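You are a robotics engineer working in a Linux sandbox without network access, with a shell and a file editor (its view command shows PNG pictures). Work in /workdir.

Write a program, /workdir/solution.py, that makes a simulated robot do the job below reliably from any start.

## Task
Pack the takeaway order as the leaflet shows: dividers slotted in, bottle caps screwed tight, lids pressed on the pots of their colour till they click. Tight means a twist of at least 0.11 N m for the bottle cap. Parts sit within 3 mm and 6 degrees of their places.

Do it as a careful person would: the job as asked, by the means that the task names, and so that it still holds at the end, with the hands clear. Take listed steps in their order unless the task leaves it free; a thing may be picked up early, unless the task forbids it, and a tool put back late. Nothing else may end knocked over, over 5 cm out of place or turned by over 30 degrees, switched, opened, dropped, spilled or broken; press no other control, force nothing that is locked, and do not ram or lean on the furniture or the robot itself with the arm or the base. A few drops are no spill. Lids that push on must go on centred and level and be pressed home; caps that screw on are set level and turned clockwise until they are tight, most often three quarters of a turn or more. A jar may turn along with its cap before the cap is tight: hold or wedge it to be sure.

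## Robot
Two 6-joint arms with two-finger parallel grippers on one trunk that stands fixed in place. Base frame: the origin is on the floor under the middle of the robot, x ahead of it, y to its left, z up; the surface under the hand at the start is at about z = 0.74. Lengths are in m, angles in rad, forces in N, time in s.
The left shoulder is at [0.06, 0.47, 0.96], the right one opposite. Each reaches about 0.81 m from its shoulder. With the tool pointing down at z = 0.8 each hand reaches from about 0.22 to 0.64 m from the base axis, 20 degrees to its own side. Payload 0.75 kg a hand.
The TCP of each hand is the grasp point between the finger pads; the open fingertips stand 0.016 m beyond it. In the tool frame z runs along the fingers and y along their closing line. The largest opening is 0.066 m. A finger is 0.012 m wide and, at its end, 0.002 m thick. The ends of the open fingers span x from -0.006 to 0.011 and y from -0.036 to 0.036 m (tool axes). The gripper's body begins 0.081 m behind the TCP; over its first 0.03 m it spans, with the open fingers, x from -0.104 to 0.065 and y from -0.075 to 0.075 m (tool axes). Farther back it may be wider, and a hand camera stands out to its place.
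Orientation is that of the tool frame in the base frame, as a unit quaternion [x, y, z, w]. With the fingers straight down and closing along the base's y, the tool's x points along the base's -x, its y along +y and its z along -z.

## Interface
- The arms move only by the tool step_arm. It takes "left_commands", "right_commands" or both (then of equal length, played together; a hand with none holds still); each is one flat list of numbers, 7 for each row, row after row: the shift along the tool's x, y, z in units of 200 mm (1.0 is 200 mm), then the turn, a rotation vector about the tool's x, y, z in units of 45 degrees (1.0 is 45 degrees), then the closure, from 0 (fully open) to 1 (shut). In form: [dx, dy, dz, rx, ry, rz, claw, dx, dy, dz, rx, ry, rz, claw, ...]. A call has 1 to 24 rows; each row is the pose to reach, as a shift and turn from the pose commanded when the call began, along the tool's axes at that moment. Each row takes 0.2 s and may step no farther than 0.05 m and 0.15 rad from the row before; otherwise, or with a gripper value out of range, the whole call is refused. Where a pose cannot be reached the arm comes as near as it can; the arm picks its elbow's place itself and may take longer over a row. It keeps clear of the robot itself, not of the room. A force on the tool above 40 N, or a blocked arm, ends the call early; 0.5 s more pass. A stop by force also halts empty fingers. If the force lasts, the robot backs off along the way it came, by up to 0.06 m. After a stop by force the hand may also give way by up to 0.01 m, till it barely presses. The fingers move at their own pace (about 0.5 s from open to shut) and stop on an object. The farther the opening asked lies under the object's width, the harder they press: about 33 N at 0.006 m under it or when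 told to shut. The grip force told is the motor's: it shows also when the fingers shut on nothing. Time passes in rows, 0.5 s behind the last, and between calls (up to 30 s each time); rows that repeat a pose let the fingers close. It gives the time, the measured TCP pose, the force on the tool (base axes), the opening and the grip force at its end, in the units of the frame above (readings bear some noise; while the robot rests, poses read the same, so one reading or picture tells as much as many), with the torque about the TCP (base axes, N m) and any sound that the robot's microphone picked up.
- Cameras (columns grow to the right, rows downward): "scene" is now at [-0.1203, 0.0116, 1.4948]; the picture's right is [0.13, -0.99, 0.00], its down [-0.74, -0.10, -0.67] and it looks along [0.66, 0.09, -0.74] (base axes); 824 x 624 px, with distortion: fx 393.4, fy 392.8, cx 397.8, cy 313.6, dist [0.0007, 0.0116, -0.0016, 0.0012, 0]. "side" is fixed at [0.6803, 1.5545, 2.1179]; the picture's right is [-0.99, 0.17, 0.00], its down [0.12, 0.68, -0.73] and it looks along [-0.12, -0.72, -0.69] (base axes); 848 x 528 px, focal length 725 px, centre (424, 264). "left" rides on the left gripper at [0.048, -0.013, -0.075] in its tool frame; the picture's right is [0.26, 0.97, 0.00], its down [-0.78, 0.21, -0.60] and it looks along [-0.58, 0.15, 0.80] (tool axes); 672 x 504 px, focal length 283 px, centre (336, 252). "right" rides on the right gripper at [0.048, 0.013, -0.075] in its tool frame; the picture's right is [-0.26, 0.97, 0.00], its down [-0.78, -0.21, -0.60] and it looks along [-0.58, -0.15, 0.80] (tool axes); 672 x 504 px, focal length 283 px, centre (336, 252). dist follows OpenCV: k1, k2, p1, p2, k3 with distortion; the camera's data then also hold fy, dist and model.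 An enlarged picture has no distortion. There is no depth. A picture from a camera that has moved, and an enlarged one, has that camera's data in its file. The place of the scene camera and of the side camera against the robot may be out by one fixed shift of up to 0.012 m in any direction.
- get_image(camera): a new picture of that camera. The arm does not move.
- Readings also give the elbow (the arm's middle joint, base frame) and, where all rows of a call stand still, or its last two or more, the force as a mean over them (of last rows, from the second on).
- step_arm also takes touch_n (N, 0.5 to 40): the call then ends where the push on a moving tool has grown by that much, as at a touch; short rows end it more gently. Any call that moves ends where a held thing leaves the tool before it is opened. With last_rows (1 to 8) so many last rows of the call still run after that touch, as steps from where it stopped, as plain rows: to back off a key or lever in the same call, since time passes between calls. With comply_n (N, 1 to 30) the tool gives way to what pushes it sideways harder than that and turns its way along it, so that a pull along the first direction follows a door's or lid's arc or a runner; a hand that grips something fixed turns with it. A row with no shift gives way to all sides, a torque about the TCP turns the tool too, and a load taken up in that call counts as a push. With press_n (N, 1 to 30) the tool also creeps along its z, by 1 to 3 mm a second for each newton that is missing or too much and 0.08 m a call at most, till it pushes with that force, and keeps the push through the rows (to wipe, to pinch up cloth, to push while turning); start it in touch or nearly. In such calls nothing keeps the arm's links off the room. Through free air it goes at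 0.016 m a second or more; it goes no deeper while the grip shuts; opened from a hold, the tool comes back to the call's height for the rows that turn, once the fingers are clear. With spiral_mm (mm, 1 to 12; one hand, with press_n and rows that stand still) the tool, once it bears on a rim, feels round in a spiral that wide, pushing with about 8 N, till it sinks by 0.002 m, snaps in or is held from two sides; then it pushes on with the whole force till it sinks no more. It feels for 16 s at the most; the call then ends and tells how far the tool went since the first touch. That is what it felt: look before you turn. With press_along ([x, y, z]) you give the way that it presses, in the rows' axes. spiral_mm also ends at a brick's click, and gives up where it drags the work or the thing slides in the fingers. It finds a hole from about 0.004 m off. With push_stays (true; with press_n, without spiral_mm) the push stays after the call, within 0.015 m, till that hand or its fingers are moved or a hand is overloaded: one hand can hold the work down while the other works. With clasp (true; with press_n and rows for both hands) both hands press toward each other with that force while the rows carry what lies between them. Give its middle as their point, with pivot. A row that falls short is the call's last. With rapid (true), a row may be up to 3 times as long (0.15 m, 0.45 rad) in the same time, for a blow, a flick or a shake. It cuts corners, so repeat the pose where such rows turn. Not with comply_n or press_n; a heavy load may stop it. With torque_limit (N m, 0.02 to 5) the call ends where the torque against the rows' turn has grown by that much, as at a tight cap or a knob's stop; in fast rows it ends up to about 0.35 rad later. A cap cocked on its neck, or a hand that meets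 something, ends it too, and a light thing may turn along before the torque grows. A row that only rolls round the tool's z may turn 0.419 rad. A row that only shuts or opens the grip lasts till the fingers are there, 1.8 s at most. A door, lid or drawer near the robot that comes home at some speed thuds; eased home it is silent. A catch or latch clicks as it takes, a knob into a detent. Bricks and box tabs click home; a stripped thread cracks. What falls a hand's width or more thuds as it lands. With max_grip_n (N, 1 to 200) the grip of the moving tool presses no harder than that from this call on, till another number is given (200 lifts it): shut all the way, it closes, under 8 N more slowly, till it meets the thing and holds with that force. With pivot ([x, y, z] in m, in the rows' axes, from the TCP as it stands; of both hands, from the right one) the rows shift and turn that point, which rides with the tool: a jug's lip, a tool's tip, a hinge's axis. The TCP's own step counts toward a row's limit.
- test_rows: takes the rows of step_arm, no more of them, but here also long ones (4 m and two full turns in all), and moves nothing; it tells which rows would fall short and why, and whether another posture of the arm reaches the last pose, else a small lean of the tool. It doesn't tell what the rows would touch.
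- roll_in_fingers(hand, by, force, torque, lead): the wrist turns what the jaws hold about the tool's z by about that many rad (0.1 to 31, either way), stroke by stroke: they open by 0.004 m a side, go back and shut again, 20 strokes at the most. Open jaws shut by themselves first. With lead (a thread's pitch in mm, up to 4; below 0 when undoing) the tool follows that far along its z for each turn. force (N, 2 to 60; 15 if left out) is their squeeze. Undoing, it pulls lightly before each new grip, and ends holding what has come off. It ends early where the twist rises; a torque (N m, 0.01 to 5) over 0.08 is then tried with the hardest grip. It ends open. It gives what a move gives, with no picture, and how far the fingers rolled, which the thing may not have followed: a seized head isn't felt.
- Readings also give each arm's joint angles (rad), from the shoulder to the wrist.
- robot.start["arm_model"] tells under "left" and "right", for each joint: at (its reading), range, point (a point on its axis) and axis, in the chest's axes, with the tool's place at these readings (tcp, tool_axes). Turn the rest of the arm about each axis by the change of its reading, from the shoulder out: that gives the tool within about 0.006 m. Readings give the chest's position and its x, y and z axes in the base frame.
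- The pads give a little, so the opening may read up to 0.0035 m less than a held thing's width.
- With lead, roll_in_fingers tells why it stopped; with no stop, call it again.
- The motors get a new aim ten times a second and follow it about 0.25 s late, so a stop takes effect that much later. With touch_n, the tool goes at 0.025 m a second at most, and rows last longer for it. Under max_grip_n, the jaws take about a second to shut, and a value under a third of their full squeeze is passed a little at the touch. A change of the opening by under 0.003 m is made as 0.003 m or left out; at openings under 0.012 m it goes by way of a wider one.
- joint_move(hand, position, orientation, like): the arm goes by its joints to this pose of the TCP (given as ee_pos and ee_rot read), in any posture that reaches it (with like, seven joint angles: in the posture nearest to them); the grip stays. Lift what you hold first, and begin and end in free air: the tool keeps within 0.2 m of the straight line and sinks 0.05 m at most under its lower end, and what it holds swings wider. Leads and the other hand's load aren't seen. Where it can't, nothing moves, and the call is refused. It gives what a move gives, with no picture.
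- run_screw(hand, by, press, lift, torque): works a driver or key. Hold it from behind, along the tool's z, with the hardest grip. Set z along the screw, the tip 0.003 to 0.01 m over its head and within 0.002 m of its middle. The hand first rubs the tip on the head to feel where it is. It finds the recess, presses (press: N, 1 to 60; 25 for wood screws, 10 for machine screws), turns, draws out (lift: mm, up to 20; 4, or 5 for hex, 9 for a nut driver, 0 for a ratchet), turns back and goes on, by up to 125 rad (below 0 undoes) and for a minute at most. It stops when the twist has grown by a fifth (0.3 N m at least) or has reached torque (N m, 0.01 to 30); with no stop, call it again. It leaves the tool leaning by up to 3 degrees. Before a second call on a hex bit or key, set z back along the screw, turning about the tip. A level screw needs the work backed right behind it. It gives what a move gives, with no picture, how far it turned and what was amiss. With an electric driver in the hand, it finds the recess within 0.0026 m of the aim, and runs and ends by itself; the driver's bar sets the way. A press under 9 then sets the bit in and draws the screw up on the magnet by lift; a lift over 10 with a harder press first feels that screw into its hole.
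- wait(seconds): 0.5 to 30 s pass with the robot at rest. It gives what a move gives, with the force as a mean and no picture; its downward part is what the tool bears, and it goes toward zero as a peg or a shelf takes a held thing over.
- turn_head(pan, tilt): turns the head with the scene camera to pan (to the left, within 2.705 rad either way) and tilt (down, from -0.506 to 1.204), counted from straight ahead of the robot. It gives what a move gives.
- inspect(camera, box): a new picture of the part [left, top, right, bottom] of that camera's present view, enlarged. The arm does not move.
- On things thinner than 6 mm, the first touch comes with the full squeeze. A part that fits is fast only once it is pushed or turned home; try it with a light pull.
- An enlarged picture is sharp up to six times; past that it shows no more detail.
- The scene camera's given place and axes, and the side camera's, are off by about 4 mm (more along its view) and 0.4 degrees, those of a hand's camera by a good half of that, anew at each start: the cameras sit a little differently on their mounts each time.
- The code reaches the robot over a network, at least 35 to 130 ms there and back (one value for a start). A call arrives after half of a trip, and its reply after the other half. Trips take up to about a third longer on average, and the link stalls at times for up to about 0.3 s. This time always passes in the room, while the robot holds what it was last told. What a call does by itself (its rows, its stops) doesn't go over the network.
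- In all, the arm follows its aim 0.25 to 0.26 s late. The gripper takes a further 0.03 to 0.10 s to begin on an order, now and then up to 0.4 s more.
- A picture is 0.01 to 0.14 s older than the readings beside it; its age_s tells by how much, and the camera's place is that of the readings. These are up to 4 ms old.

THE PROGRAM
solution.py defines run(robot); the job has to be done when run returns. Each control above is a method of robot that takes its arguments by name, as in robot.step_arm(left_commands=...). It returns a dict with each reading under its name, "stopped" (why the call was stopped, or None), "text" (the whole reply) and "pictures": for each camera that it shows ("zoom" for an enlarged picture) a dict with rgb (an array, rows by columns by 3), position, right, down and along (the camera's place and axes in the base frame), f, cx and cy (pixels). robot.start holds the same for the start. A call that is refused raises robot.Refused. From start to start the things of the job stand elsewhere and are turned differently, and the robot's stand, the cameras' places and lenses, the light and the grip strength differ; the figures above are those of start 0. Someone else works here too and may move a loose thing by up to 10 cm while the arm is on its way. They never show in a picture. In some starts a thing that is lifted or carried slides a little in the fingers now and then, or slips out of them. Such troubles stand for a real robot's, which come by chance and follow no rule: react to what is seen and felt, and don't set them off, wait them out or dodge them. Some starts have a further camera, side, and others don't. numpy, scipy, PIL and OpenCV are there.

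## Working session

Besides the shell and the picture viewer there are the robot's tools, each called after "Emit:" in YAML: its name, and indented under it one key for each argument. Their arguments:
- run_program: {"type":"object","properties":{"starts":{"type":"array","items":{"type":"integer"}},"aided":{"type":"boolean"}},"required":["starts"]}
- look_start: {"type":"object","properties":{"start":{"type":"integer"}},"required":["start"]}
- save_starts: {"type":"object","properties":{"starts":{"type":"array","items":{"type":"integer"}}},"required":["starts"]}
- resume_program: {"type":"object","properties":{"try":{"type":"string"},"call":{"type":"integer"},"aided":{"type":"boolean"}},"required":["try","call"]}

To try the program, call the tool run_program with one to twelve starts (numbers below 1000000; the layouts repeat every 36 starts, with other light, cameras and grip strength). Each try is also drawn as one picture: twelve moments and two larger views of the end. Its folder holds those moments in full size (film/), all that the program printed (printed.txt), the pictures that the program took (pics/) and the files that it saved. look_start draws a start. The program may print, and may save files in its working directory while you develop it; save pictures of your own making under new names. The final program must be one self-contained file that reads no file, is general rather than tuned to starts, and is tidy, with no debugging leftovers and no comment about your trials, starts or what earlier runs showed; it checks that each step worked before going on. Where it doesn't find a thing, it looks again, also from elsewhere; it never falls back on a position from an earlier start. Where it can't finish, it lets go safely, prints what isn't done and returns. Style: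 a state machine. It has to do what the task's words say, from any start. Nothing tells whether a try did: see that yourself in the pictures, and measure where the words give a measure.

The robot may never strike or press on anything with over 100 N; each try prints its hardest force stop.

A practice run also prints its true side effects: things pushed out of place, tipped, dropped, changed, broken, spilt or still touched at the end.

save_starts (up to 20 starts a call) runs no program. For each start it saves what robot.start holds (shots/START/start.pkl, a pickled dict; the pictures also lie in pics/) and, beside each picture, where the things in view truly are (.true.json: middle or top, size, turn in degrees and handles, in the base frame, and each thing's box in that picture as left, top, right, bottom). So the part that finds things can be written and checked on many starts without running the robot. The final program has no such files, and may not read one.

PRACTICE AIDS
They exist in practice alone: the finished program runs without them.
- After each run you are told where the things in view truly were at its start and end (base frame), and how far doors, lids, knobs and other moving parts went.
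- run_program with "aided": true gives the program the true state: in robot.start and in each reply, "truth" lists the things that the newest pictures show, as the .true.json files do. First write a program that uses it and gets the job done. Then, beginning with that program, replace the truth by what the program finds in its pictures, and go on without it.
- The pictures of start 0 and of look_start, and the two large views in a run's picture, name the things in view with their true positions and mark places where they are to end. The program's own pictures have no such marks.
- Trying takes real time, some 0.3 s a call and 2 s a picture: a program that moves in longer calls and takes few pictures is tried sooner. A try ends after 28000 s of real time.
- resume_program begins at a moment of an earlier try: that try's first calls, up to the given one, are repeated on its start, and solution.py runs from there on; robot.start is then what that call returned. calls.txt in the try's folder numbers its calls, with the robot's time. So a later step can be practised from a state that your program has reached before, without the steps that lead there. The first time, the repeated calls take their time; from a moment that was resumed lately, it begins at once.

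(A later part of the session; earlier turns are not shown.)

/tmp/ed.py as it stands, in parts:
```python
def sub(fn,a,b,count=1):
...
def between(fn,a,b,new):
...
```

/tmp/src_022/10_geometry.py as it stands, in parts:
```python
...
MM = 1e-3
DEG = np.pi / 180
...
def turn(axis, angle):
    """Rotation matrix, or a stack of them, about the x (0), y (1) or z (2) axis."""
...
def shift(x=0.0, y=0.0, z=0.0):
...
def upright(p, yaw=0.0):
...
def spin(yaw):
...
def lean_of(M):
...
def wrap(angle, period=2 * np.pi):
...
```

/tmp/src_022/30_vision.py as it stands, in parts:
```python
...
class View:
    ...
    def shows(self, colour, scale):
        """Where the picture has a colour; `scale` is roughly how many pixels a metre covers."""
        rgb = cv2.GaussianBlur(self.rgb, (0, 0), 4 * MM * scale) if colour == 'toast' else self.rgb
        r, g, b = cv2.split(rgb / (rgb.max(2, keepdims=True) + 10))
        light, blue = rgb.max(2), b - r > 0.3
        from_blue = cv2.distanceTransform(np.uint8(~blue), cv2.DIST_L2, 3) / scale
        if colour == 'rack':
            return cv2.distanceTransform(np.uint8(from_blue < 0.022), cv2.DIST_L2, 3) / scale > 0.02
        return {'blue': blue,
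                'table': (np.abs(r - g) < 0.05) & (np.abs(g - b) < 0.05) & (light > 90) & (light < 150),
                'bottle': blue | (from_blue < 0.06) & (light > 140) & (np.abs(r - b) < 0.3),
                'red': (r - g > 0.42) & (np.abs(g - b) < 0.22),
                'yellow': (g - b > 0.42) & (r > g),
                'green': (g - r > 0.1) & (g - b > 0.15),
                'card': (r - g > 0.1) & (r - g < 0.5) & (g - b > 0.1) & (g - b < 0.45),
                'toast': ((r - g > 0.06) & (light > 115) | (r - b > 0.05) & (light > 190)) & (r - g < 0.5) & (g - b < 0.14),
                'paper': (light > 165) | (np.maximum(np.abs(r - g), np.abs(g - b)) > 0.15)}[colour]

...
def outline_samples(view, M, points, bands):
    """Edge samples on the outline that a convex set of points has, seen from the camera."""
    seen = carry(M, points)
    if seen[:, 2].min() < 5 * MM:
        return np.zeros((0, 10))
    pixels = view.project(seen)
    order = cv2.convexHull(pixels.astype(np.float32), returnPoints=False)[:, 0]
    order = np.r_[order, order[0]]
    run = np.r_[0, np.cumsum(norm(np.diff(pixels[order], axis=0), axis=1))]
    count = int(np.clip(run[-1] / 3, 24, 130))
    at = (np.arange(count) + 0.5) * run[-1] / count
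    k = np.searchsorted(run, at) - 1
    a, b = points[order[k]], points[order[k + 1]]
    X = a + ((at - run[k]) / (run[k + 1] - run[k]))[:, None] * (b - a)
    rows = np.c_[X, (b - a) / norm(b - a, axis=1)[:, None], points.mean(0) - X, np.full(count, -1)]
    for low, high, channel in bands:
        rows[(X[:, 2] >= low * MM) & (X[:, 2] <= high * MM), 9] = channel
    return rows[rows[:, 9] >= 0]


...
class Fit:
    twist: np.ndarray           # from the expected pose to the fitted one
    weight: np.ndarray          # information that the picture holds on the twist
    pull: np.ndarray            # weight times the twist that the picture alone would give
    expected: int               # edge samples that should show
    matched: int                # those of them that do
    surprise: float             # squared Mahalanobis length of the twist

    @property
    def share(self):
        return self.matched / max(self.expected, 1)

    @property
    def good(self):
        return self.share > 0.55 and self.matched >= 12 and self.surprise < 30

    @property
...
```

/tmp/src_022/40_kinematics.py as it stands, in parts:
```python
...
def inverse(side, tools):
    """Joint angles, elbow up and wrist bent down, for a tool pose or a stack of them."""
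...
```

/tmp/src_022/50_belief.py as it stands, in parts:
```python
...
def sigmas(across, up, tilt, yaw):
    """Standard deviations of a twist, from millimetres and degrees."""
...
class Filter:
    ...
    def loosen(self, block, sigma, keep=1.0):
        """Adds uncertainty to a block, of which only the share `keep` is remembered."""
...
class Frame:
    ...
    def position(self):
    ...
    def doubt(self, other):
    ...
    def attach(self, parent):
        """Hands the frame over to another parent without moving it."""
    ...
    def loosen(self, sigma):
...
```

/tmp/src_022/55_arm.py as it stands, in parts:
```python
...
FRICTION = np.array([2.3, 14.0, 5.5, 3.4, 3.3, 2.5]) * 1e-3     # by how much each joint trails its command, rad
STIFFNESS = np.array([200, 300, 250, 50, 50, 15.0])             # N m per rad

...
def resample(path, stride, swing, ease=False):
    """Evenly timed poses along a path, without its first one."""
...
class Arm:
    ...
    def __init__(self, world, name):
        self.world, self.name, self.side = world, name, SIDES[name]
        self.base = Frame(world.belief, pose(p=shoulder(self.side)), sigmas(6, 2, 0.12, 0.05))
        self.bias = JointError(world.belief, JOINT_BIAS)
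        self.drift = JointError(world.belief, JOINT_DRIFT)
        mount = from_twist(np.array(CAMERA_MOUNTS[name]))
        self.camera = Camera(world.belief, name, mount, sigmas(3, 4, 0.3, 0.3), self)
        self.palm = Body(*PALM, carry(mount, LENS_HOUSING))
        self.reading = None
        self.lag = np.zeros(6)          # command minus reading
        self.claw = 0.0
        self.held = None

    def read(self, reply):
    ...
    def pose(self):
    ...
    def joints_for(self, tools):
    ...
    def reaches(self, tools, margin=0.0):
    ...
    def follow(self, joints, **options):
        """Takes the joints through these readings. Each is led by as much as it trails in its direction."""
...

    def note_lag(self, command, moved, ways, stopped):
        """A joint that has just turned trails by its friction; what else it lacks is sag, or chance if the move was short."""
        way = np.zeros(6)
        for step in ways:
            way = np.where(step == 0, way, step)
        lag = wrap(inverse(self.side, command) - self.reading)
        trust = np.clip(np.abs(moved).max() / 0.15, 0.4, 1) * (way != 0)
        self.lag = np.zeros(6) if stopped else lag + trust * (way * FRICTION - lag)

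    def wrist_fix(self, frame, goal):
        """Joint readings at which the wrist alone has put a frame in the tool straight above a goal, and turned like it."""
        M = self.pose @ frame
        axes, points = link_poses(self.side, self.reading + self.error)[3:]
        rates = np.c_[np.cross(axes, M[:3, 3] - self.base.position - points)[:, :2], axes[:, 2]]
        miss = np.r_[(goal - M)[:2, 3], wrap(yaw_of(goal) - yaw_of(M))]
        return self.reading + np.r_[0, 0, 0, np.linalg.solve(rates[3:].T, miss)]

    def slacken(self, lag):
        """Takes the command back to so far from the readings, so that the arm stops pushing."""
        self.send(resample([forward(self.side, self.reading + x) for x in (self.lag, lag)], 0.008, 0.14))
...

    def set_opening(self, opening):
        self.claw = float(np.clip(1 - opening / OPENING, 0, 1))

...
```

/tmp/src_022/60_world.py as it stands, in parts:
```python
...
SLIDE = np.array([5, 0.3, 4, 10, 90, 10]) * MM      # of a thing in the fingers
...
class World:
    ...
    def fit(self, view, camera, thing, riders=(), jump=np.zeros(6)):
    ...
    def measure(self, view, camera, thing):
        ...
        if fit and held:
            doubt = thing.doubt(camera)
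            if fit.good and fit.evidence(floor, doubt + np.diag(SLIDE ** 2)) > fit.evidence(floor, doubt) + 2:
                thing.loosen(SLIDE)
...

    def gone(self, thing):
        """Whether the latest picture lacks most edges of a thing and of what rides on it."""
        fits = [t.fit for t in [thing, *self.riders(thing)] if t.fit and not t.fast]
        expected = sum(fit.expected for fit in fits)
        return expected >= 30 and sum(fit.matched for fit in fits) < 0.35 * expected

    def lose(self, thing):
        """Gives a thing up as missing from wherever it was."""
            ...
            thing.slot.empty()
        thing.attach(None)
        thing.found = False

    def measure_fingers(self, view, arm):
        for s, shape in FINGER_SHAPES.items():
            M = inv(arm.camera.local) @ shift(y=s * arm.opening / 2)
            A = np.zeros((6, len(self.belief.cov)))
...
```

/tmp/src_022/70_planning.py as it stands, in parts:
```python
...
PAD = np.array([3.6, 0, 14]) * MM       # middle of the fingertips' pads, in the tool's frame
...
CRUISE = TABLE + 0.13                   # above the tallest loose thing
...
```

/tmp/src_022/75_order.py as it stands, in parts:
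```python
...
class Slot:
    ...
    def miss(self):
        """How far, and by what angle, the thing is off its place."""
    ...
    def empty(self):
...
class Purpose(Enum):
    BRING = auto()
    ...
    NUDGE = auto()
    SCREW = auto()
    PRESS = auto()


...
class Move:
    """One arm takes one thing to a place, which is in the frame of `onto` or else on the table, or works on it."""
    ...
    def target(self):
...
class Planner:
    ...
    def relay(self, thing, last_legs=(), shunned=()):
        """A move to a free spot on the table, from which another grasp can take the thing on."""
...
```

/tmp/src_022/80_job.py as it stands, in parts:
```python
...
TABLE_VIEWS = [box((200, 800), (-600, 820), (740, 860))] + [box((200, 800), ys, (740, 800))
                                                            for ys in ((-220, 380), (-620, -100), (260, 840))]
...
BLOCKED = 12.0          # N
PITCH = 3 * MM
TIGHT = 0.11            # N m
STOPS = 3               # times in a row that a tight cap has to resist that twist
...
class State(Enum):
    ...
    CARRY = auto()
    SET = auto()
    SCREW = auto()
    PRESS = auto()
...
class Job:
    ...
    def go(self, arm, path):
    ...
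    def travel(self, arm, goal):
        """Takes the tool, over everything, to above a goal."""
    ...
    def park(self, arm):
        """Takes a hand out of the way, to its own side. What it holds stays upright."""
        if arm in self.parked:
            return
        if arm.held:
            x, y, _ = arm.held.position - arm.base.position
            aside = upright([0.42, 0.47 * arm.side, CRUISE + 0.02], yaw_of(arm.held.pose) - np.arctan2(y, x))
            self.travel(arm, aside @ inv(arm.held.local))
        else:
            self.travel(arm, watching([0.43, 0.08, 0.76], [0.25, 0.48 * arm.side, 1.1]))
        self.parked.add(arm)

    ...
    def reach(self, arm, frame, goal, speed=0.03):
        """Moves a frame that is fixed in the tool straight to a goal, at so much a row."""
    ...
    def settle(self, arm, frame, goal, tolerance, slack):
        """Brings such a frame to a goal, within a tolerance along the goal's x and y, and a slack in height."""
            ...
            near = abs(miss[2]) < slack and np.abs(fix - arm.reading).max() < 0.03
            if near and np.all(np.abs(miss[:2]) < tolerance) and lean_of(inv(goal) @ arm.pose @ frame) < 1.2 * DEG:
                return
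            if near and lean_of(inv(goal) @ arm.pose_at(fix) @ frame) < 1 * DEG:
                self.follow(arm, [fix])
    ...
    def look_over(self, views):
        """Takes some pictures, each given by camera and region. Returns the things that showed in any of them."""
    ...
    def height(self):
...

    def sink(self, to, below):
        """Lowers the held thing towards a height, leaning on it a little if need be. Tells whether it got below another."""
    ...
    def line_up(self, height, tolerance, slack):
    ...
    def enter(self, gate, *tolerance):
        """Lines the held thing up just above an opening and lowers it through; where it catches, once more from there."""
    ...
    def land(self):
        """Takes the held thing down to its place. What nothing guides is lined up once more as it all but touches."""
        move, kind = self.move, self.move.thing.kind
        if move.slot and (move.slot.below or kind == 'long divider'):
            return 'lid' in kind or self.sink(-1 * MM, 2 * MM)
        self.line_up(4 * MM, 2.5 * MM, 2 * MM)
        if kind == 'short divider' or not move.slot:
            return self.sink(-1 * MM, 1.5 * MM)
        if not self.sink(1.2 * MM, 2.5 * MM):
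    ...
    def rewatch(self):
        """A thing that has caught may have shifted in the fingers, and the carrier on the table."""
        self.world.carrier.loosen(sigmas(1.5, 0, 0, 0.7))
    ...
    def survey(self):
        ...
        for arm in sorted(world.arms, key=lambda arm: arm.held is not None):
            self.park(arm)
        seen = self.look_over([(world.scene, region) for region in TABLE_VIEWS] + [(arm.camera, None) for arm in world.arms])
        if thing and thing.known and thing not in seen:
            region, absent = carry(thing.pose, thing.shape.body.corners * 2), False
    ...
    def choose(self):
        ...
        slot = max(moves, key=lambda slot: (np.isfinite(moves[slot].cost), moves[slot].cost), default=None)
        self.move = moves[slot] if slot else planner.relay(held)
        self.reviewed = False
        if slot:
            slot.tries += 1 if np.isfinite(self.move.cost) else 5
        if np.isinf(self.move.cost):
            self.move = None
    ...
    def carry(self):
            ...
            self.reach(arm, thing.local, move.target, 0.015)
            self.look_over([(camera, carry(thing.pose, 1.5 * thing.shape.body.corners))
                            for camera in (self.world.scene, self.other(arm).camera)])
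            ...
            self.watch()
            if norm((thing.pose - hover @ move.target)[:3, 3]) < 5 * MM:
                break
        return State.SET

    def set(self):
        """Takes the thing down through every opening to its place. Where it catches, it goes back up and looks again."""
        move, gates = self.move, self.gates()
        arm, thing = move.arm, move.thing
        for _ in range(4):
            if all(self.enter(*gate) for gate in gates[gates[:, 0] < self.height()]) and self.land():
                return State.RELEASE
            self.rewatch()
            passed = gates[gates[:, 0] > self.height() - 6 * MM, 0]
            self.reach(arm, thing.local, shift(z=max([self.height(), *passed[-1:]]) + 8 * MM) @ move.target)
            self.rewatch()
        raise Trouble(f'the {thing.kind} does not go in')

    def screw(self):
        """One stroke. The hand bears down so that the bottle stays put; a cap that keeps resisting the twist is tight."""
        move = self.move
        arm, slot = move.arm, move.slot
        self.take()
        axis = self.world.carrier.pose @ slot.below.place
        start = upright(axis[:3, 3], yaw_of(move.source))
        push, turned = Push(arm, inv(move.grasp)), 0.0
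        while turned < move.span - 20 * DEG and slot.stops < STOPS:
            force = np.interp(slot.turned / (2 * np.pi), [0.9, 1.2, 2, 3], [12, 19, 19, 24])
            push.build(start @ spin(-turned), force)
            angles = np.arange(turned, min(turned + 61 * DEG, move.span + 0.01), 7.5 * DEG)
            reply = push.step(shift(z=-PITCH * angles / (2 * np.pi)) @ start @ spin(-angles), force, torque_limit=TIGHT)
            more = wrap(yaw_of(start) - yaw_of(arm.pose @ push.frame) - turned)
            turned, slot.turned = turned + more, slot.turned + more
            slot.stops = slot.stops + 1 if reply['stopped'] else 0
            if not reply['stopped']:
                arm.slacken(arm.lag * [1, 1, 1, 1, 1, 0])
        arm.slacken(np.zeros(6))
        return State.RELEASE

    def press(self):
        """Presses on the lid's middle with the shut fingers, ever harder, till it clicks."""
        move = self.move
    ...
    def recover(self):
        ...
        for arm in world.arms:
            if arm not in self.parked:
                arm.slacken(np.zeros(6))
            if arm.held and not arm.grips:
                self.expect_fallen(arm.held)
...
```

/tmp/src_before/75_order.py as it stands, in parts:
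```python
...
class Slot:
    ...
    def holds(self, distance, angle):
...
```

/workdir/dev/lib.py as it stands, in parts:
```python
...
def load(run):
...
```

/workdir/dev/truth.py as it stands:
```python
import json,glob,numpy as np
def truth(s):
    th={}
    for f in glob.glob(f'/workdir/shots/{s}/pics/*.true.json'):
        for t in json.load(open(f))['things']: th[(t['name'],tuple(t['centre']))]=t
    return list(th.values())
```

View /workdir/start0/pics/000_scene.png

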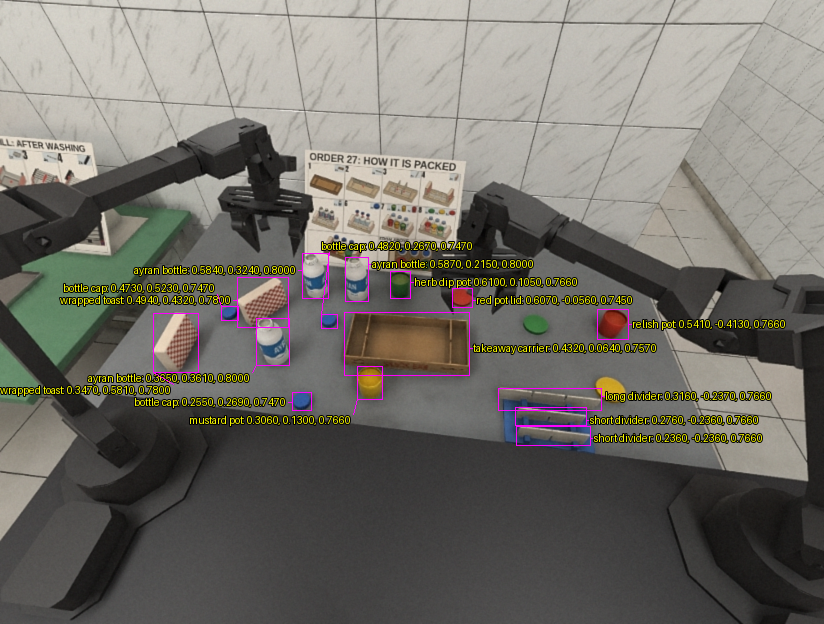

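```bash
cd /workdir; cat dev/lib.py dev/plan.py dev/synth.py; cat /tmp/ed.py; ls runs | tr '\n' ' '; df -h /workdir | tail -1; for s in 2 3 4 5 6 8 14 15 16; do echo == $s; tail -n 6 runs/022_start$s/printed.txt | cut -c1-160; done
```

```text
"""Loads the source modules into one namespace, plus drawing helpers."""
import re, glob, sys, pickle, json, time
from PIL import Image
for _f in sorted(glob.glob('/workdir/src/[0-9]*.py')): exec(compile(open(_f).read(),_f,'exec'))
np.set_printoptions(precision=4, suppress=True, linewidth=200)
def cam_of(pic):
    R=np.stack([pic['right'],pic['down'],pic['along']],1); u,_,v=np.linalg.svd(R)
    return pose(u@v,pic['position'])
def draw_edges(im,view,edges,k=1,col=None):
    off=edges.offsets(view,1.5) if len(edges) else []
    for p,o in zip(edges.pixels,off):
        c=col or ((0,255,0) if abs(o)<0.9 else (255,0,255))
        cv2.circle(im,(int((p[0]*k-.5)*16),int((p[1]*k-.5)*16)),int(11*max(1,k*0.7)),c,-1,cv2.LINE_AA,4)
    return im
def sheet(ims,fn='/tmp/a.png',Wd=2040):
    x=y=h=0; S=Image.new('RGB',(Wd,6000))
    for i in ims:
        if x+i.shape[1]>Wd: x=0;y+=h;h=0
        S.paste(Image.fromarray(i),(x,y)); x+=i.shape[1]+4; h=max(h,i.shape[0]+4)
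    S=S.crop((0,0,Wd,y+h)); S.thumbnail((1500,1300),Image.LANCZOS); S.save(fn)
def label(im,t,y=14,c=(255,255,0)):
    cv2.putText(im,str(t),(3,y),0,0.45,(0,0,0),3); cv2.putText(im,str(t),(3,y),0,0.45,c,1); return im
def plot(series,W=1000,H=230,title='',x=None):
    im=np.full((H,W,3),255,'u1'); lo=min(np.nanmin(s) for s in series); hi=max(np.nanmax(s) for s in series)+1e-9
    for k,s in enumerate(series):
        xs=np.arange(len(s)) if x is None else np.asarray(x); xs=(xs-xs.min())/(np.ptp(xs)+1e-9)
        p=np.c_[60+xs*(W-70),H-8-(np.asarray(s)-lo)/(hi-lo)*(H-16)].astype('i4'); c=[(200,0,0),(0,0,220),(0,150,0),(200,130,0)][k%4]
        if x is None: cv2.polylines(im,[p],False,c,1,cv2.LINE_AA)
        for u in p: cv2.circle(im,tuple(map(int,u)),2,c,-1)
    for t in np.linspace(lo,hi,5): cv2.putText(im,'%.3g'%t,(0,int(H-4-(t-lo)/(hi-lo)*(H-16))),0,0.4,(0,0,0))
    if x is not None: title+=' x %.3g..%.3g'%(np.min(x),np.max(x))
    cv2.putText(im,title,(70,14),0,0.45,(0,0,0)); return im
def unpack(r):
    r=dict(r)
    if r.get('pictures'): r['pictures']={k:{**p,'rgb':cv2.imdecode(np.frombuffer(p['rgb'],'u1'),1)} for k,p in r['pictures'].items()}
    return r
def load(run):
    import os
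    return pickle.load(open(f'/workdir/runs/{run}/log.pkl','rb'))
def qread(r,name):
    side=SIDES[name]; q=np.delete(r[name+'_joint angles'],2); _,_,tool,axes,points=link_poses(side,q); J=np.cross(axes,tool[:3,3]-points).T
    return q+J.T@np.linalg.solve(J@J.T+0.01*np.eye(3),r[name+'_ee_pos']-shoulder(side)-tool[:3,3])
KIND={'takeaway carrier':'carrier','ayran bottle':'bottle','relish pot':'red pot','mustard pot':'yellow pot','herb dip pot':'green pot','wrapped toast':'toast','bottle cap':'cap','red pot lid':'red lid','green pot lid':'green lid','yellow pot lid':'yellow lid'}
class Replay:
    """Feeds logged pictures to a World."""
    def __init__(s,run):
        s.L=load(run)['log']; s.start=unpack(s.L[0][2]); s.w=World(s); s.w.photograph=lambda c,a=None: s.pic; s.i=0
    def steps(s):
        for s.i,(m,k,r) in enumerate(s.L):
            if s.i==0: continue
            if 'left_ee_pos' in r: s.w.read(r)
            if m in('inspect','get_image'):
                s.pic=list(unpack(r)['pictures'].values())[0]; s.truth=r.get('truth')
                yield (s.w.scene if k['camera']=='scene' else s.w.arms[k['camera']=='right'].camera),(None if m=='get_image' else 1)
def overlay(w,cam,view,pic,k=1):
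    im=cv2.resize(pic['rgb'],None,fx=k,fy=k,interpolation=cv2.INTER_CUBIC) if k!=1 else pic['rgb'].copy()
    for t in w.things:
        if t.known:
            e=Edges(view,w.group(cam,[t]),inv(cam.pose)@t.pose); draw_edges(im,view,e,k)
    return im
def vs_truth(w,truth):
    out=[]
    for t in truth:
        kind=KIND.get(t['name'],t['name']); c=[x for x in w.things if x.kind==kind and x.known]
        if not c: out.append((kind,None)); continue
        d=[carry(x.pose,[0,0,x.shape.size[2]/2])-t['centre'] for x in c]; j=int(np.argmin([norm(e) for e in d]))
        out.append((kind,np.r_[d[j]*1000,0 if c[j].shape.round else wrap(yaw_of(c[j].pose)-t['yaw']*DEG,np.pi)/DEG]))
    return out
def seed(w,truth,sig=0.4):
    for t in truth:
        kind=KIND.get(t['name'],t['name']); x=[x for x in w.things if x.kind==kind and not x.known][0]
        x.reset(None,upright([*t['centre'][:2],t['foot_top_z'][0]],0 if x.shape.round else t['yaw']*DEG),sigmas(sig,0.5 if 'div' in kind else 0.1,1 if 'div' in kind else 0.1,0.3)); x.found=True
exec(compile(open('/workdir/dev/harness.py').read(),'harness','exec'))
def relook(run,n,D=None):
    """Repeats the logged look of call n with the present code."""
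    D=D or load(run); _,name,around,kw,data=[l for l in D['looks'] if l[0]==n][0]
    job=thaw(data,None); w=job.world; r=unpack(D['log'][n-D['first']][2]); pic=list(r['pictures'].values())[0]
    w.photograph=lambda c,a=None: pic; cam=w.scene if name=='scene' else w.arms[name=='right'].camera
    return job,cam,around,pic,r.get('truth')
def show(run,ns,k=1,fn='/tmp/a.png',raw=False):
    D=load(run); ims=[]
    for n in [n for n in ns if any(l[0]==n for l in D['looks'])]:
        job,cam,around,pic,tr=relook(run,n,D); w=job.world; v=w.look(cam,around)
        im=cv2.resize(pic['rgb'],None,fx=k,fy=k,interpolation=cv2.INTER_CUBIC) if raw else overlay(w,cam,v,pic,k)
        ims.append(label(im,'%d %s %s'%(n,cam.name,job.state.name)))
        print(n,' '.join('%s:%d/%d'%(t.kind[:3]+t.kind[-1],t.fit.matched,t.fit.expected) for t in w.things if t.fit),'missing',[t.kind for t in w.things if not t.known])
    sheet(ims,fn,min(2040,sum(i.shape[1]+4 for i in ims)))
"""plan.py N...: plans whole jobs offline with ideal moves."""
exec(open('/workdir/dev/lib.py').read())
exec(open('/workdir/dev/truth.py').read())
class Fake:
    def __init__(s,n): s.start=pickle.load(open(f'/workdir/shots/{n}/start.pkl','rb')); s.n=0; s.notes=[]; s.clock=0
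def setup(n):
    import os
    job=Job(Fake(n)); w=job.world; fn=f'/tmp/lay{n}.pkl'
    if not os.path.exists(fn):
        w.photograph=lambda c,a=None: w.robot.start['pictures'][c.name]
        for c in (w.scene,w.arms[0].camera,w.arms[1].camera): w.look(c)
        seen={t.kind:t.pose for t in w.things if t.known and t.kind in('rack','leaflet','green lid','yellow lid')}
        pickle.dump(seen,open(fn,'wb')); job=Job(Fake(n)); w=job.world
    seen=pickle.load(open(fn,'rb'))
    for t in w.things: t.found=False; t.parent=None
    seed(w,truth(n))
    for t in w.things:
        if not t.known and t.kind in seen: t.reset(None,upright([*seen[t.kind][:2,3],TABLE],yaw_of(seen[t.kind])),ON_TABLE); t.found=True
    for t in w.things[3:]:
        if not t.known:
            sp=Planner(w).free_spots(t); sp=sp[norm(sp[:,:2,3]-[.06,-.47],axis=1)<.7]; t.reset(None,sp[w.rng.integers(len(sp))],ON_TABLE); t.found=True
    return job
FAIL=[]
def play(job,limit=60):
    w=job.world; out=[]
    job.follow=lambda arm,joints: (job.parked.discard(arm),setattr(arm,'reading',joints[-1]))
    def travel(a,goal):
        load=carry(a.held.local,a.held.shape.skin) if a.held else np.zeros((0,3))
        p=find_path(a,goal,load,w.obstacles()+job.other(a).bodies()); job.parked.discard(a)
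        if p is None: out.append('!'); FAIL.append((a.name,a.reading,goal))
        elif norm((p[-1]-goal)[:2,3])>.012 or norm((p[0]-a.pose)[:2,3])>.012: out.append('~%.0f/%.0f'%(norm((p[0]-a.pose)[:2,3])/MM,norm((p[-1]-goal)[:2,3])/MM))
        a.reading=a.joints_for(goal)
    job.travel=travel
    for a in w.arms: job.park(a)
    job.arrange(); job.reviewed=True
    for _ in range(limit):
        try:
            st=job.choose()
            if st not in(State.APPROACH,State.CARRY): break
        except Trouble as e: out.append('[%s]'%e); continue
        m=job.move; a=m.arm; g=m.grip; o=job.other(a); n0=len(out)
        lean=lean_of(m.grasp@pose(turn(0,np.pi)))/DEG
        name='%s%s:%s%.0f%s%s'%(m.thing.kind[:2],m.thing.kind[-1] if 'pot' in m.thing.kind or 'lid' in m.thing.kind else '',a.name[0],m.cost,'@%.0f'%lean if lean>1 else '','' if m.slot else 'R' if m.purpose is Purpose.BRING else m.purpose.name+'%.0f'%(carry(m.grasp,PAD)[0]/MM))
        if st is State.APPROACH:
            if not o.held: job.park(o)
            a.opening=(g.width+g.spare)*MM; travel(a,shift(z=g.rise)@m.source@m.grasp)
        if m.purpose is Purpose.SCREW:
            m.slot.fast=True; name='T'+name[2:]+'/%.0f'%(m.span/DEG); a.reading=a.joints_for(shift(z=g.rise)@m.source@spin(-m.span)@m.grasp)
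        elif m.purpose is Purpose.PRESS: m.slot.fast=True; name='P'+name[3:]
        else:
            if st is State.APPROACH:
                a.reading=a.joints_for(shift(z=0 if o.held else .03)@m.source@m.grasp); a.opening=g.width*MM
                m.thing.reset(a,inv(m.grasp),ON_TABLE); a.held=m.thing
                if o.held: o.held=None; o.reading=o.joints_for(shift(z=g.rise)@o.pose); job.park(o); name+='H%.0f'%(carry(m.grasp,PAD)[0]/MM)
            if m.purpose is Purpose.TIP:
                job.look_over=lambda v:0; job.align(m)
            else:
                travel(a,shift(z=job.gates()[:,0].max(initial=0)+.01)@m.target@m.grasp); a.reading=a.joints_for(m.target@m.grasp)
                if m.purpose is not Purpose.OFFER:
                    job.seat(); a.held=None; a.reading=a.joints_for(shift(z=g.rise)@m.target@m.grasp); a.opening=(g.width+g.slack)*MM
        if m.cost>(12 if m.purpose is Purpose.PRESS else 8) or not m.slot or len(out)>n0 or 'H' in name or '-v' in sys.argv: out.append(name)
    for a in w.arms: job.park(a)
    return out
if sys.argv[0].endswith('plan.py'):
    for n in [int(x) for x in sys.argv[1:] if x[0]!='-']:
        t0=time.time(); job=setup(n); FAIL.clear(); out=play(job)
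        print(n,'%.0fs'%(time.time()-t0),' '.join(out),flush=True); pickle.dump(FAIL,open(f'/tmp/fail{n}.pkl','wb'))
"""synth.py SEED...: plans jobs on perturbed layouts."""
exec(open('/workdir/dev/plan.py').read())
def gap(a,M,others):
    return min(clearance(M[None],a.shape.skin,others)[0],0.03)
def synth(seed):
    rng=np.random.default_rng(seed); job=setup(seed%18); w=job.world
    if not(.55<w.leaflet.position[0]<.8): w.leaflet.reset(None,upright([.74,.1,TABLE],-np.pi/2),ON_TABLE); 
    tops=[t for t in w.things if t.parent is None and t is not w.leaflet]
    far=max(min(norm(t.position[:2]-shoulder(s)[:2]) for s in(1,-1)) for t in tops)
    for rep in range(3):
      for t in tops:
        for k in range(20):
            d=(.015 if t in(w.carrier,w.rack) else .035)*rng.standard_normal(2)
            M=upright([*(t.position[:2]+d),TABLE],yaw_of(t.pose)+rng.standard_normal()*(4 if t is w.rack else 15 if t is w.carrier else 60)*DEG)
            x,y=M[:2,3]
            if t is w.carrier and not(.368<x<.5 and -.065<y<.255): continue
            if t is w.rack and not(.243<x<.425 and -.303<y<-.08 and abs(wrap(yaw_of(M)-np.pi/2,np.pi))<20*DEG): continue
            if x<.22 or x>.78 or y<-.45 or y>.71 or min(norm(M[:2,3]-shoulder(s)[:2]) for s in(1,-1))>max(far,.7): continue
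            obs=w.obstacles(t); skins=[(t,M)]+[(r,M@r.local) for r in w.riders(t)]
            if all(gap(a,A,obs)>.013 for a,A in skins) and all(gap(o,o.pose,[(a.shape.body,A) for a,A in skins])>.013 for o in w.things if o.known and o is not t and o.parent is not t):
                t.local=M; break
    return job
if sys.argv[0].endswith('synth.py'):
    for n in [int(x) for x in sys.argv[1:] if x[0]!='-']:
        t0=time.time(); job=synth(n); FAIL.clear(); out=play(job,90)
        print(n,'%.0fs'%(time.time()-t0),'' if all(s.done for s in job.slots) else 'UNDONE',' '.join(out),flush=True)
def sub(fn,a,b,count=1):
    s=open(fn).read(); assert a in s,(fn,a); open(fn,'w').write(s.replace(a,b,count))
def between(fn,a,b,new):
    s=open(fn).read(); i=s.index(a); j=s.index(b,i) if b else len(s); open(fn,'w').write(s[:i]+new+s[j:])
002_start0 003_start0 004_start0 005_start0 006_start0 006_start1 006_start2 006_start3 007_start5 008_start1 008_start12 008_start13 008_start2 008_start3 008_start4 009_start6 009_start9 010_start6 010_start9 011_start5 012_start6 012_start9 013_start5 013_start9 014_start5 014_start9 015_start9 016_start9 017_start6 018_start9 019_start9 020_start6 020_start9 021_start0 021_start1 021_start13 021_start7 021_start9 022_start10 022_start11 022_start12 022_start14 022_start15 022_start16 022_start2 022_start3 022_start4 022_start5 022_start6 022_start8 /dev/vda        252G  7.8G   74G  10% /
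== 2
            'paper': (light > 165) | (np.maximum(np.abs(r - g), np.abs(g - b)) > 0.15)}[colour]
            ~~~~~~~~~~~~~~~~~~~~~~~~~~~~~~~~~~~~~~~~~~~~~~~~~~~~~~~~~~~~~~~~~~~~~~~~~~~^^^^^^^^
KeyError: 'board'

true lr0.0 sr64.8 sr0.5 tt187.2/y-63/z-3 tt300.4/y-63/z-3 be241.8/z-3 be265.9/z-3 be291.2/z-3 cp340.1/z-116 cp354.2/z-116 cp369.3/z-116 rt448.0/z-3 yt326.9/z-3 
calls 222 clock 250.7 done 1
== 3
choose: no hand can get at the short divider
choose: no hand can get at the short divider
choose: no hand can get at the short divider
choose: no hand can get at the short divider
true lr1.0 sr312.6/y78/z4 sr265.1/y78/z4 tt254.0/y82/z-3 tt456.0/y82/z-3 be265.5/z-3 be326.7/z-3 be389.2/z-3 cp141.6/z-116 cp149.8/z-116 cp163.3/z-116 rt443.5/z
calls 185 clock 176.9 done 1
== 4
choose: no hand can get at the short divider
choose: no hand can get at the short divider
choose: no hand can get at the short divider
choose: no hand can get at the short divider
true lr0.0/t3 sr313.6/y33/t42/z112 sr316.6/y78/z4 tt168.8/y13/z-3 tt364.5/y13/z-3 be118.6/z-3 be93.7/z-3 be109.3/z-3 cp170.4/z-116 cp209.3/z-116 cp258.9/z-116 r
calls 161 clock 139.5 done 1
== 5
survey: there is no free way
survey: there is no free way
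survey: there is no free way
survey: there is no free way
true lr0.0/t3 sr64.8/t3/z25 sr2.9/t3/z25 tt229.9/y-5/z-3 tt243.5/y-5/z-3 be277.4/z-3 be217.5/z-3 be161.5/z-3 cp304.1/z-116 cp275.2/z-116 cp259.7/z-116 rt378.9/z
calls 137 clock 139.7 done 1
== 6
carry: there is no free way
carry: there is no free way
carry: there is no free way
carry: there is no free way
true lr1.0/t5 sr345.5/y88/z4 sr289.5/y88/z4 tt160.3/y-4/z-3 tt393.2/y-4/z-3 be159.6/z-3 be197.0/z-3 be246.1/z-3 cp137.1/z-116 cp153.6/z-116 cp163.4/z-116 rt403.
calls 176 clock 143.2 done 0
== 8
grip: stopped in row 3 (left hand): the held thing left the tool; the commanded pose is now the measured one
survey: the toast has left the fingers
grip: stopped in row 3 (left hand): the held thing left the tool; the commanded pose is now the measured one
choose: no hand can get at the toast
true lr1.4 sr0.6 sr0.8 tt0.3 tt233.9 be178.2/z-3 be220.4/z-3 be271.7/z-3 cp185.1/z-116 cp186.7/z-116 cp209.6/z-116 rt573.1/z-3 yt547.0/z-3 gt354.2/z-3 rd245.1/z
calls 277 clock 337.8 done 4
== 14
carry: the bottle does not show in the fingers
carry: the bottle does not show in the fingers
carry: the bottle does not show in the fingers
carry: the bottle does not show in the fingers
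true lr0.0 sr0.7 sr0.7 tt1.0 tt0.0 be1.6/z48 be64.5 be1.5 cp155.5/z-116 cp118.4/z-116 cp111.0/z-116 rt399.8/z-3 yt368.7/z-3 gt286.4/z-3 rd240.3/z-48
calls 300 clock 382.1 done 6
== 15
choose: no hand can get at the short divider
choose: no hand can get at the short divider
choose: no hand can get at the short divider
choose: no hand can get at the short divider
true lr5.0/y3/t5 sr201.9/y-2/z4 sr225.0/y-2/z4 tt310.8/y77/z-3 tt384.4/y77/z-3 be324.8/z-3 be274.9/z-3 be232.6/z-3 cp355.6/z-116 cp328.2/z-116 cp312.2/z-116 rt3
calls 147 clock 124.1 done 0
== 16
choose: no hand can get at the short divider
choose: no hand can get at the short divider
choose: no hand can get at the short divider
choose: no hand can get at the short divider
true lr0.0 sr283.7/y44/z149 sr309.9/y89/z4 tt189.1/y34/z-3 tt150.1/y34/z-3 be119.2/z-3 be184.1/z-3 be249.1/z-3 cp263.8/z-116 cp245.9/z-116 cp182.8/z-116 rt524.5
calls 150 clock 132.5 done 1
```

```bash
cd /workdir; export OMP_NUM_THREADS=1 OPENBLAS_NUM_THREADS=1; cat > /tmp/f.py <<'E'
exec(open('/workdir/dev/lib.py').read())
F={}
for run in ['022_start10','022_start11','022_start12','021_start0','021_start7','021_start13']:
    D=load(run); M=D['marks']
    for (n,st,data),(n2,_,d2) in zip(M,M[1:]):
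        if st not in('GRIP','CARRY','APPROACH'): continue
        for k,kw,r in D['log'][n+1-D['first']:n2+1-D['first']]:
            if k=='step_arm':
                s='left' if 'left_commands' in kw else 'right'
                F.setdefault(st,[]).append(r[s+'_contact_force'][2])
for k,v in F.items(): print(k,len(v),np.percentile(v,[0,1,10,50,90,99,100]).round(1))
E
python3 /tmp/f.py; python3 dev/plan.py $(seq 0 17) 2>&1 | cut -c1-220
```

```text
APPROACH 810 [-8.7 -8.  -7.   0.   4.6  5.7  6.6]
GRIP 631 [-12.5 -10.7  -8.6   3.8   5.3   7.5   8.4]
CARRY 298 [-10.   -9.3  -7.5   0.4   4.4   5.1   5.2]
0 18s sh:l8@50
1 29s sh:r15@29OFFER40 sh:l4@22H16 sh:r14@29OFFER30 sh:l4@29H16 ret:r11@36R grt:r8@15R grd:r20@43R red:r9R
2 18s to:l8R
3 17s to:l7R grt:r8@29 grd:r9R
4 22s lo:l9@36 yet:r9@22R ret:r10@15R grt:r10R
5 23s lo:l8@43 grt:r8R ret:r9@15R
6 25s grd:r17@43R to:l8R
7 26s sh:r11@36 to:l7@8R to:l5@22TIP-16 to:l6@13R
8 27s to:l10@22 to:l20@43TIP-16 yet:r11@43R grt:r9@22R ret:r9R red:r10@22R grd:r11R yed:r12@43R
9 22s yet:r9@29R ret:r10@22R
10 35s ret:r10@22R grt:r8@15R grd:r12@36R red:r9@15R yed:r11R
11 25s to:l7R to:l10@22R
12 23s sh:r18@36OFFER50 sh:l3@29H-30 sh:r12@22 grd:l10@15R P:r12@29
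13 19s sh:r14@29OFFER30 sh:l4@29H16 ret:r9@50 grt:r8R
14 31s ret:r10@29R grt:r9@15R yet:r10@15R yed:r9@8R
15 22s to:l12R ~0/13 bo:l2@22 ~0/14 bo:l1@15 grd:l9@8R
16 21s ret:r8R grt:r8@8R grd:r9R red:r9@8R
17 22s sh:r14@29OFFER30 sh:l4@29H16 sh:r14@29OFFER30 sh:l4@29H16 to:r11@36R grt:r10@29R grd:r9R
```

```bash
cd /workdir; cat > /tmp/e1.py <<'E'
exec(open('/tmp/ed.py').read())
A='src/55_arm.py'; J='src/80_job.py'; V='src/30_vision.py'; W='src/60_world.py'; P='src/70_planning.py'; O='src/75_order.py'
# wind-up
sub(A,"STIFFNESS = np.array","MOST_TRIM = np.array([4, 10, 12, 10, 12, 10]) * 1e-3            # that short moves may add to the commands, rad\nSTIFFNESS = np.array")
sub(A,"        self.claw = 0.0\n","        self.trim = np.zeros(6)         # what short moves have added to the command since the last long one\n        self.claw = 0.0\n")
between(A,"    def note_lag","    def wrist_fix",'''    def note_lag(self, command, moved, ways, stopped):
        """A joint that has just turned trails by its friction. What else it lacks after a long move is sag.

        After a short one it may as well be chance or an obstacle, so only a little of it is made up for.
        """
        way = np.zeros(6)
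        for step in ways:
            way = np.where(step == 0, way, step)
        lag, trust = wrap(inverse(self.side, command) - self.reading), np.abs(moved).max() / 0.15
        sag = np.clip(trust, 0.4, 1) * (way != 0) * (lag - way * FRICTION)
        if stopped:
            self.lag, self.trim = np.zeros(6), np.zeros(6)
        elif trust >= 1:
            self.lag, self.trim = lag - sag, np.zeros(6)
        else:
            trim = np.clip(self.trim + sag, -MOST_TRIM, MOST_TRIM)
            self.lag, self.trim = lag - (trim - self.trim), trim

''')
sub(A,"    def set_opening(",'''    def relax(self):
        self.lag, self.trim = self.lag + self.trim, np.zeros(6)
        self.slacken(np.zeros(6))

    def set_opening(''')
# vision
sub(V,"count = int(np.clip(run[-1] / 3, 24, 130))","count = int(np.clip(min(run[-1] / 3, norm(np.diff(points[order], axis=0), axis=1).sum() / (2 * MM)), 24, 130))")
sub(V,"""    surprise: float             # squared Mahalanobis length of the twist
""","""    surprise: float             # squared Mahalanobis length of the twist
    felt: bool = False          # whether the fingers tell that the thing is there
""")
sub(V,"        return self.share > 0.55 and self.matched >= 12 and self.surprise < 30",
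      "        enough = 0.4 if self.felt and self.matched >= 50 else 0.55\n        return self.share > enough and self.matched >= 12 and self.surprise < 30")
sub(V,"""                'card': (r""","""                'board': (light > 140) & (r - b > 0.02) & (r - b < 0.3),
                'card': (r""")
sub(W,"""            doubt = thing.doubt(camera)
            if fit.good""","""            doubt, fit.felt = thing.doubt(camera), True
            if fit.good""")
sub(W,'''        """Whether the latest picture lacks most edges of a thing and of what rides on it."""
''','''        """Whether the latest picture lacks most edges of a thing and of what rides on it, or has them far off."""
''')
sub(W,"""        return expected >= 30 and sum(fit.matched for fit in fits) < 0.35 * expected""",
"""        far_off = thing.fit is not None and thing.fit.share > 0.8 and thing.fit.surprise > 30
        return expected >= 30 and (far_off or sum(fit.matched for fit in fits) < 0.35 * expected)""")
# job
sub(J,"PITCH = 3 * MM\n","""WALL = 31 * MM          # above the carrier's floor
SLANT = 4.5 * DEG
SLANT_PATH = np.array([(-4, 0, 44), (-4, 0, 31.5), (2, 0, 30.5), (5, 0, 22.5), (4.5, 0, 22.5)]) * MM
PITCH = 3 * MM
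""")
sub(J,"    SCREW = auto()\n","    BACK_OUT = auto()\n    SCREW = auto()\n")
sub(J,"    SET = auto()\n","    SLANT_IN = auto()\n    SET = auto()\n")
between(J,"        if arm.held:\n            x, y, _ =","        else:\n            self.travel(arm, watching",'''        if arm.held:
            x, y, _ = arm.held.position - arm.base.position
            swing = arm.base.pose @ spin(-np.arctan2(y, x)) @ inv(arm.base.pose)
            self.travel(arm, shift(z=CRUISE + 0.02 - arm.held.position[2]) @ swing @ arm.pose)
''')
sub(J,"Takes a hand out of the way, to its own side. What it holds stays upright.","Takes a hand out of the way, to its own side, without tipping what it holds.")
sub(J,"""            if near and np.all(np.abs(miss[:2]) < tolerance) and lean_of(inv(goal) @ arm.pose @ frame) < 1.2 * DEG:
                return
""","""            there = near and np.all(np.abs(miss[:2]) < tolerance) and lean_of(inv(goal) @ arm.pose @ frame) < 1.2 * DEG
            if there or arm.force[2] > BLOCKED:
                return
""")
sub(J,"""        if move.slot and (move.slot.below or kind == 'long divider'):
            return 'lid' in kind or self.sink(-1 * MM, 2 * MM)
        self.line_up(4 * MM, 2.5 * MM, 2 * MM)
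        if kind == 'short divider' or not move.slot:
""","""        if move.slot and (move.slot.below or 'divider' in kind):
            return 'lid' in kind or self.sink(-1 * MM, 2 * MM)
        self.line_up(4 * MM, 2.5 * MM, 2 * MM)
        if not move.slot:
""")
sub(J,"""        else:
            thing.attach(None)
            thing.loosen(sigmas(1, 1.5, 1.5, 1))
""","""        else:
            thing.attach(None)
            thing.loosen(sigmas(1, 1.5, 1.5, 1))
            if thing.slot:
                thing.slot.empty()
""")
sub(J,"""            self.look_over([(camera, carry(thing.pose, 1.5 * thing.shape.body.corners))""","""            self.look_over([(camera, carry(thing.pose, 1.5 * thing.shape.body.corners))""")
between(J,"            if norm((thing.pose - hover @ move.target)[:3, 3]) < 5 * MM:","    def screw(self)",'''            if norm((thing.pose - hover @ move.target)[:3, 3]) < 5 * MM:
                break
        return State.SLANT_IN if move.slot and thing.kind == 'short divider' else State.SET

    def slant_in(self):
        """A short divider all but fills the carrier's width. One end goes in first and takes its wall along, till
        the other end has passed the opposite wall."""
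        move, carrier = self.move, self.world.carrier
        arm, thing = move.arm, move.thing
        near = np.copysign(1, carry(move.grasp, PAD)[0])
        for end in (near, -near):
            path = pose(turn(1, end * SLANT * np.array([1, 1, 1, 1, 0])), SLANT_PATH * [end, 1, 1])
            if arm.reaches(move.target @ path @ inv(thing.local), 0.02).all():
                break
        self.settle(arm, thing.local, move.target @ path[0], np.array([2, 1]) * MM, 2 * MM)
        self.reach(arm, thing.local, move.target @ path[1], 0.005)
        self.rewatch()
        if self.foot().min() > WALL - 1 * MM or lean_of(inv(move.target @ path[1]) @ thing.pose) > 4 * DEG:
            return State.BACK_OUT
        tools = move.target @ path[2:] @ inv(thing.local)
        self.follow(arm, arm.joints_for(np.array(resample([arm.pose, *tools], 0.003, 0.04))))
        carrier.local = pose(p=path[-1, 0, 3] * move.target[:3, 0]) @ carrier.local
        self.rewatch()
        return State.SET if self.foot().max() < WALL - 3 * MM else State.BACK_OUT

    def set(self):
        """Takes the thing down through every opening that is still below it, to its place."""
        gates = self.gates()
        if all(self.enter(*gate) for gate in gates[gates[:, 0] < self.height()]) and self.land():
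            return State.RELEASE
        return State.RELEASE if self.move.purpose is Purpose.NUDGE else State.BACK_OUT

    def back_out(self):
        """A thing that has caught goes straight up again, and its way is planned anew."""
        arm = self.move.arm
        arm.relax()
        self.go(arm, [shift(z=max(self.gates()[:, 0], default=6 * MM) + 4 * MM) @ arm.pose])
        self.move.thing.loosen(SLIDE)
        self.rewatch()
        return State.CHOOSE

''')
sub(J,"    def sink(self, to, below):",'''    def foot(self):
        """The heights of the held divider's two lower corners."""
        half = self.move.thing.shape.size[0] / 2
        return carry(inv(self.move.target) @ self.move.thing.pose, [[half, 0, 0], [-half, 0, 0]])[:, 2]

    def sink(self, to, below):''')
sub(J,"A thing that has caught may have shifted in the fingers, and the carrier on the table.","A thing that has touched may have shifted in the fingers, and the carrier on the table.")
sub(J,"""            if arm not in self.parked:
                arm.slacken(np.zeros(6))
""","""            if arm not in self.parked:
                arm.relax()
""")
sub(J,"""        self.move = moves[slot] if slot else planner.relay(held)
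        self.reviewed = False
        if slot:
            slot.tries += 1 if np.isfinite(self.move.cost) else 5
""","""        self.move = moves[slot] if slot else Move(np.inf)
        self.reviewed = False
        if slot:
            slot.tries += 1 if np.isfinite(self.move.cost) else 5
        if held and np.isinf(self.move.cost):
            self.move = planner.relay(held)
""")
sub(J,"""            self.park(arm)
        seen = self.look_over([(world.scene, region) for region in TABLE_VIEWS]""","""            self.park(arm)
        world.lose(world.carrier)
        seen = self.look_over([(world.scene, region) for region in TABLE_VIEWS]""")
E
python3 /tmp/e1.py; grep -n "gates" src/70_planning.py; cat dev/refind.py; grep -n "TIP\|toast" runs/022_start8/notes.txt | head -60
```

```text
23:    gates: tuple = ()           # heights over its place at which it enters something, with tolerances along x and y
exec(open('/workdir/dev/lib.py').read())
for run,ns in (('021_start1',[85+3,700,775,909]),('021_start9',[59,61,62,794,796,797]),('021_start13',[648,649])):
  D=load(run)
  for n in ns:
    if not any(l[0]==n for l in D['looks']): continue
    job,cam,around,pic,tr=relook(run,n,D); w=job.world; c=w.carrier
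    if not c.known: continue
    M=c.pose.copy(); c.local=upright(M[:3,3]+[.05,-.06,0],yaw_of(M)+.3); t0=time.time(); w.look(cam,around)
    print(run,n,cam.name,len(w.riders(c)),c.found,(to_twist(inv(M)@c.pose)/np.repeat([MM,DEG],3)).round(1),'%.1fs'%(time.time()-t0),[t.kind for t in w.things if not t.found])
31: 156  177.0 CHOOSE toast BRING left span 0 cost 3.6 lean 15 off 24 
32: 162  187.4 APPROACH toast  fit 102/105
33: 168  194.4 GRIP toast open 28.0 inhand [ 1.   0.  -0.8 -0.3  1.2  0.5] fit 71/88
34: 173  203.4 CARRY toast err [ 0.6  1.8 49.3  0.  -0.3 -0.5] fit 63/86
35: 181  211.8 SET toast err [ 0.5 -0.3 -1.3 -0.  -0.1 -0. ] fit 63/86
36: 183  214.3 RELEASE toast  fit 63/86
37: 184  214.3 CHECK toast err [-1.7  0.1  0.7  0.4  0.2 -0.2] fit 105/107
38: 184  214.3 CHOOSE toast TIP left span 0 cost 19.7 lean 43 off 16 RELAY
39: 191  230.8 APPROACH toast  fit 75/78
41: 198  239.2 GRIP toast open 30.7 inhand [ 0.5 -0.   2.2 -0.  -0.3  0. ] fit 75/79
42: 199  240.0 RECOVER toast  fit 75/79
44: 200  244.4 SURVEY toast  fit 75/79
45: 202  245.9 RECOVER toast  fit 75/79
46: 209  249.6 SURVEY toast 
47: 209  249.6 ARRANGE toast 
48: 209  249.6 CHOOSE toast TIP left span 0 cost 20.9 lean 42 off 16 RELAY
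49: 214  261.7 APPROACH toast  fit 71/73
51: 219  268.5 GRIP toast open 30.5 inhand [-0.  -0.   1.1 -0.   0.2 -0. ] fit 73/73
52: 220  269.3 RECOVER toast  fit 73/73
54: 221  273.7 SURVEY toast  fit 73/73
55: 223  275.2 RECOVER toast  fit 73/73
56: 230  278.8 SURVEY toast 
57: 230  278.8 ARRANGE toast 
58: 230  278.8 CHOOSE toast TIP left span 0 cost 24.7 lean 43 off 0 RELAY
59: 235  290.2 APPROACH toast  fit 105/105
61: 241  297.7 GRIP toast open 35.4 inhand [ 1.3 -0.  -1.1 -0.  -0.   0. ] fit 99/100
62: 242  298.5 RECOVER toast  fit 99/100
64: 243  303.1 SURVEY toast  fit 99/100
65: 245  304.6 RECOVER toast  fit 99/100
66: 252  308.2 SURVEY toast 
67: 252  308.2 ARRANGE toast 
68: 252  308.2 CHOOSE toast TIP left span 0 cost 22.6 lean 43 off 16 RELAY
69: 257  319.9 APPROACH toast  fit 76/77
71: 263  327.6 GRIP toast open 25.0 inhand [ 0.8  0.  -1.1  0.  -0.5  0. ] fit 77/77
72: 265  329.9 RECOVER toast  fit 77/77
73: 274  337.8 SURVEY toast 
74: 274  337.8 ARRANGE toast 
```

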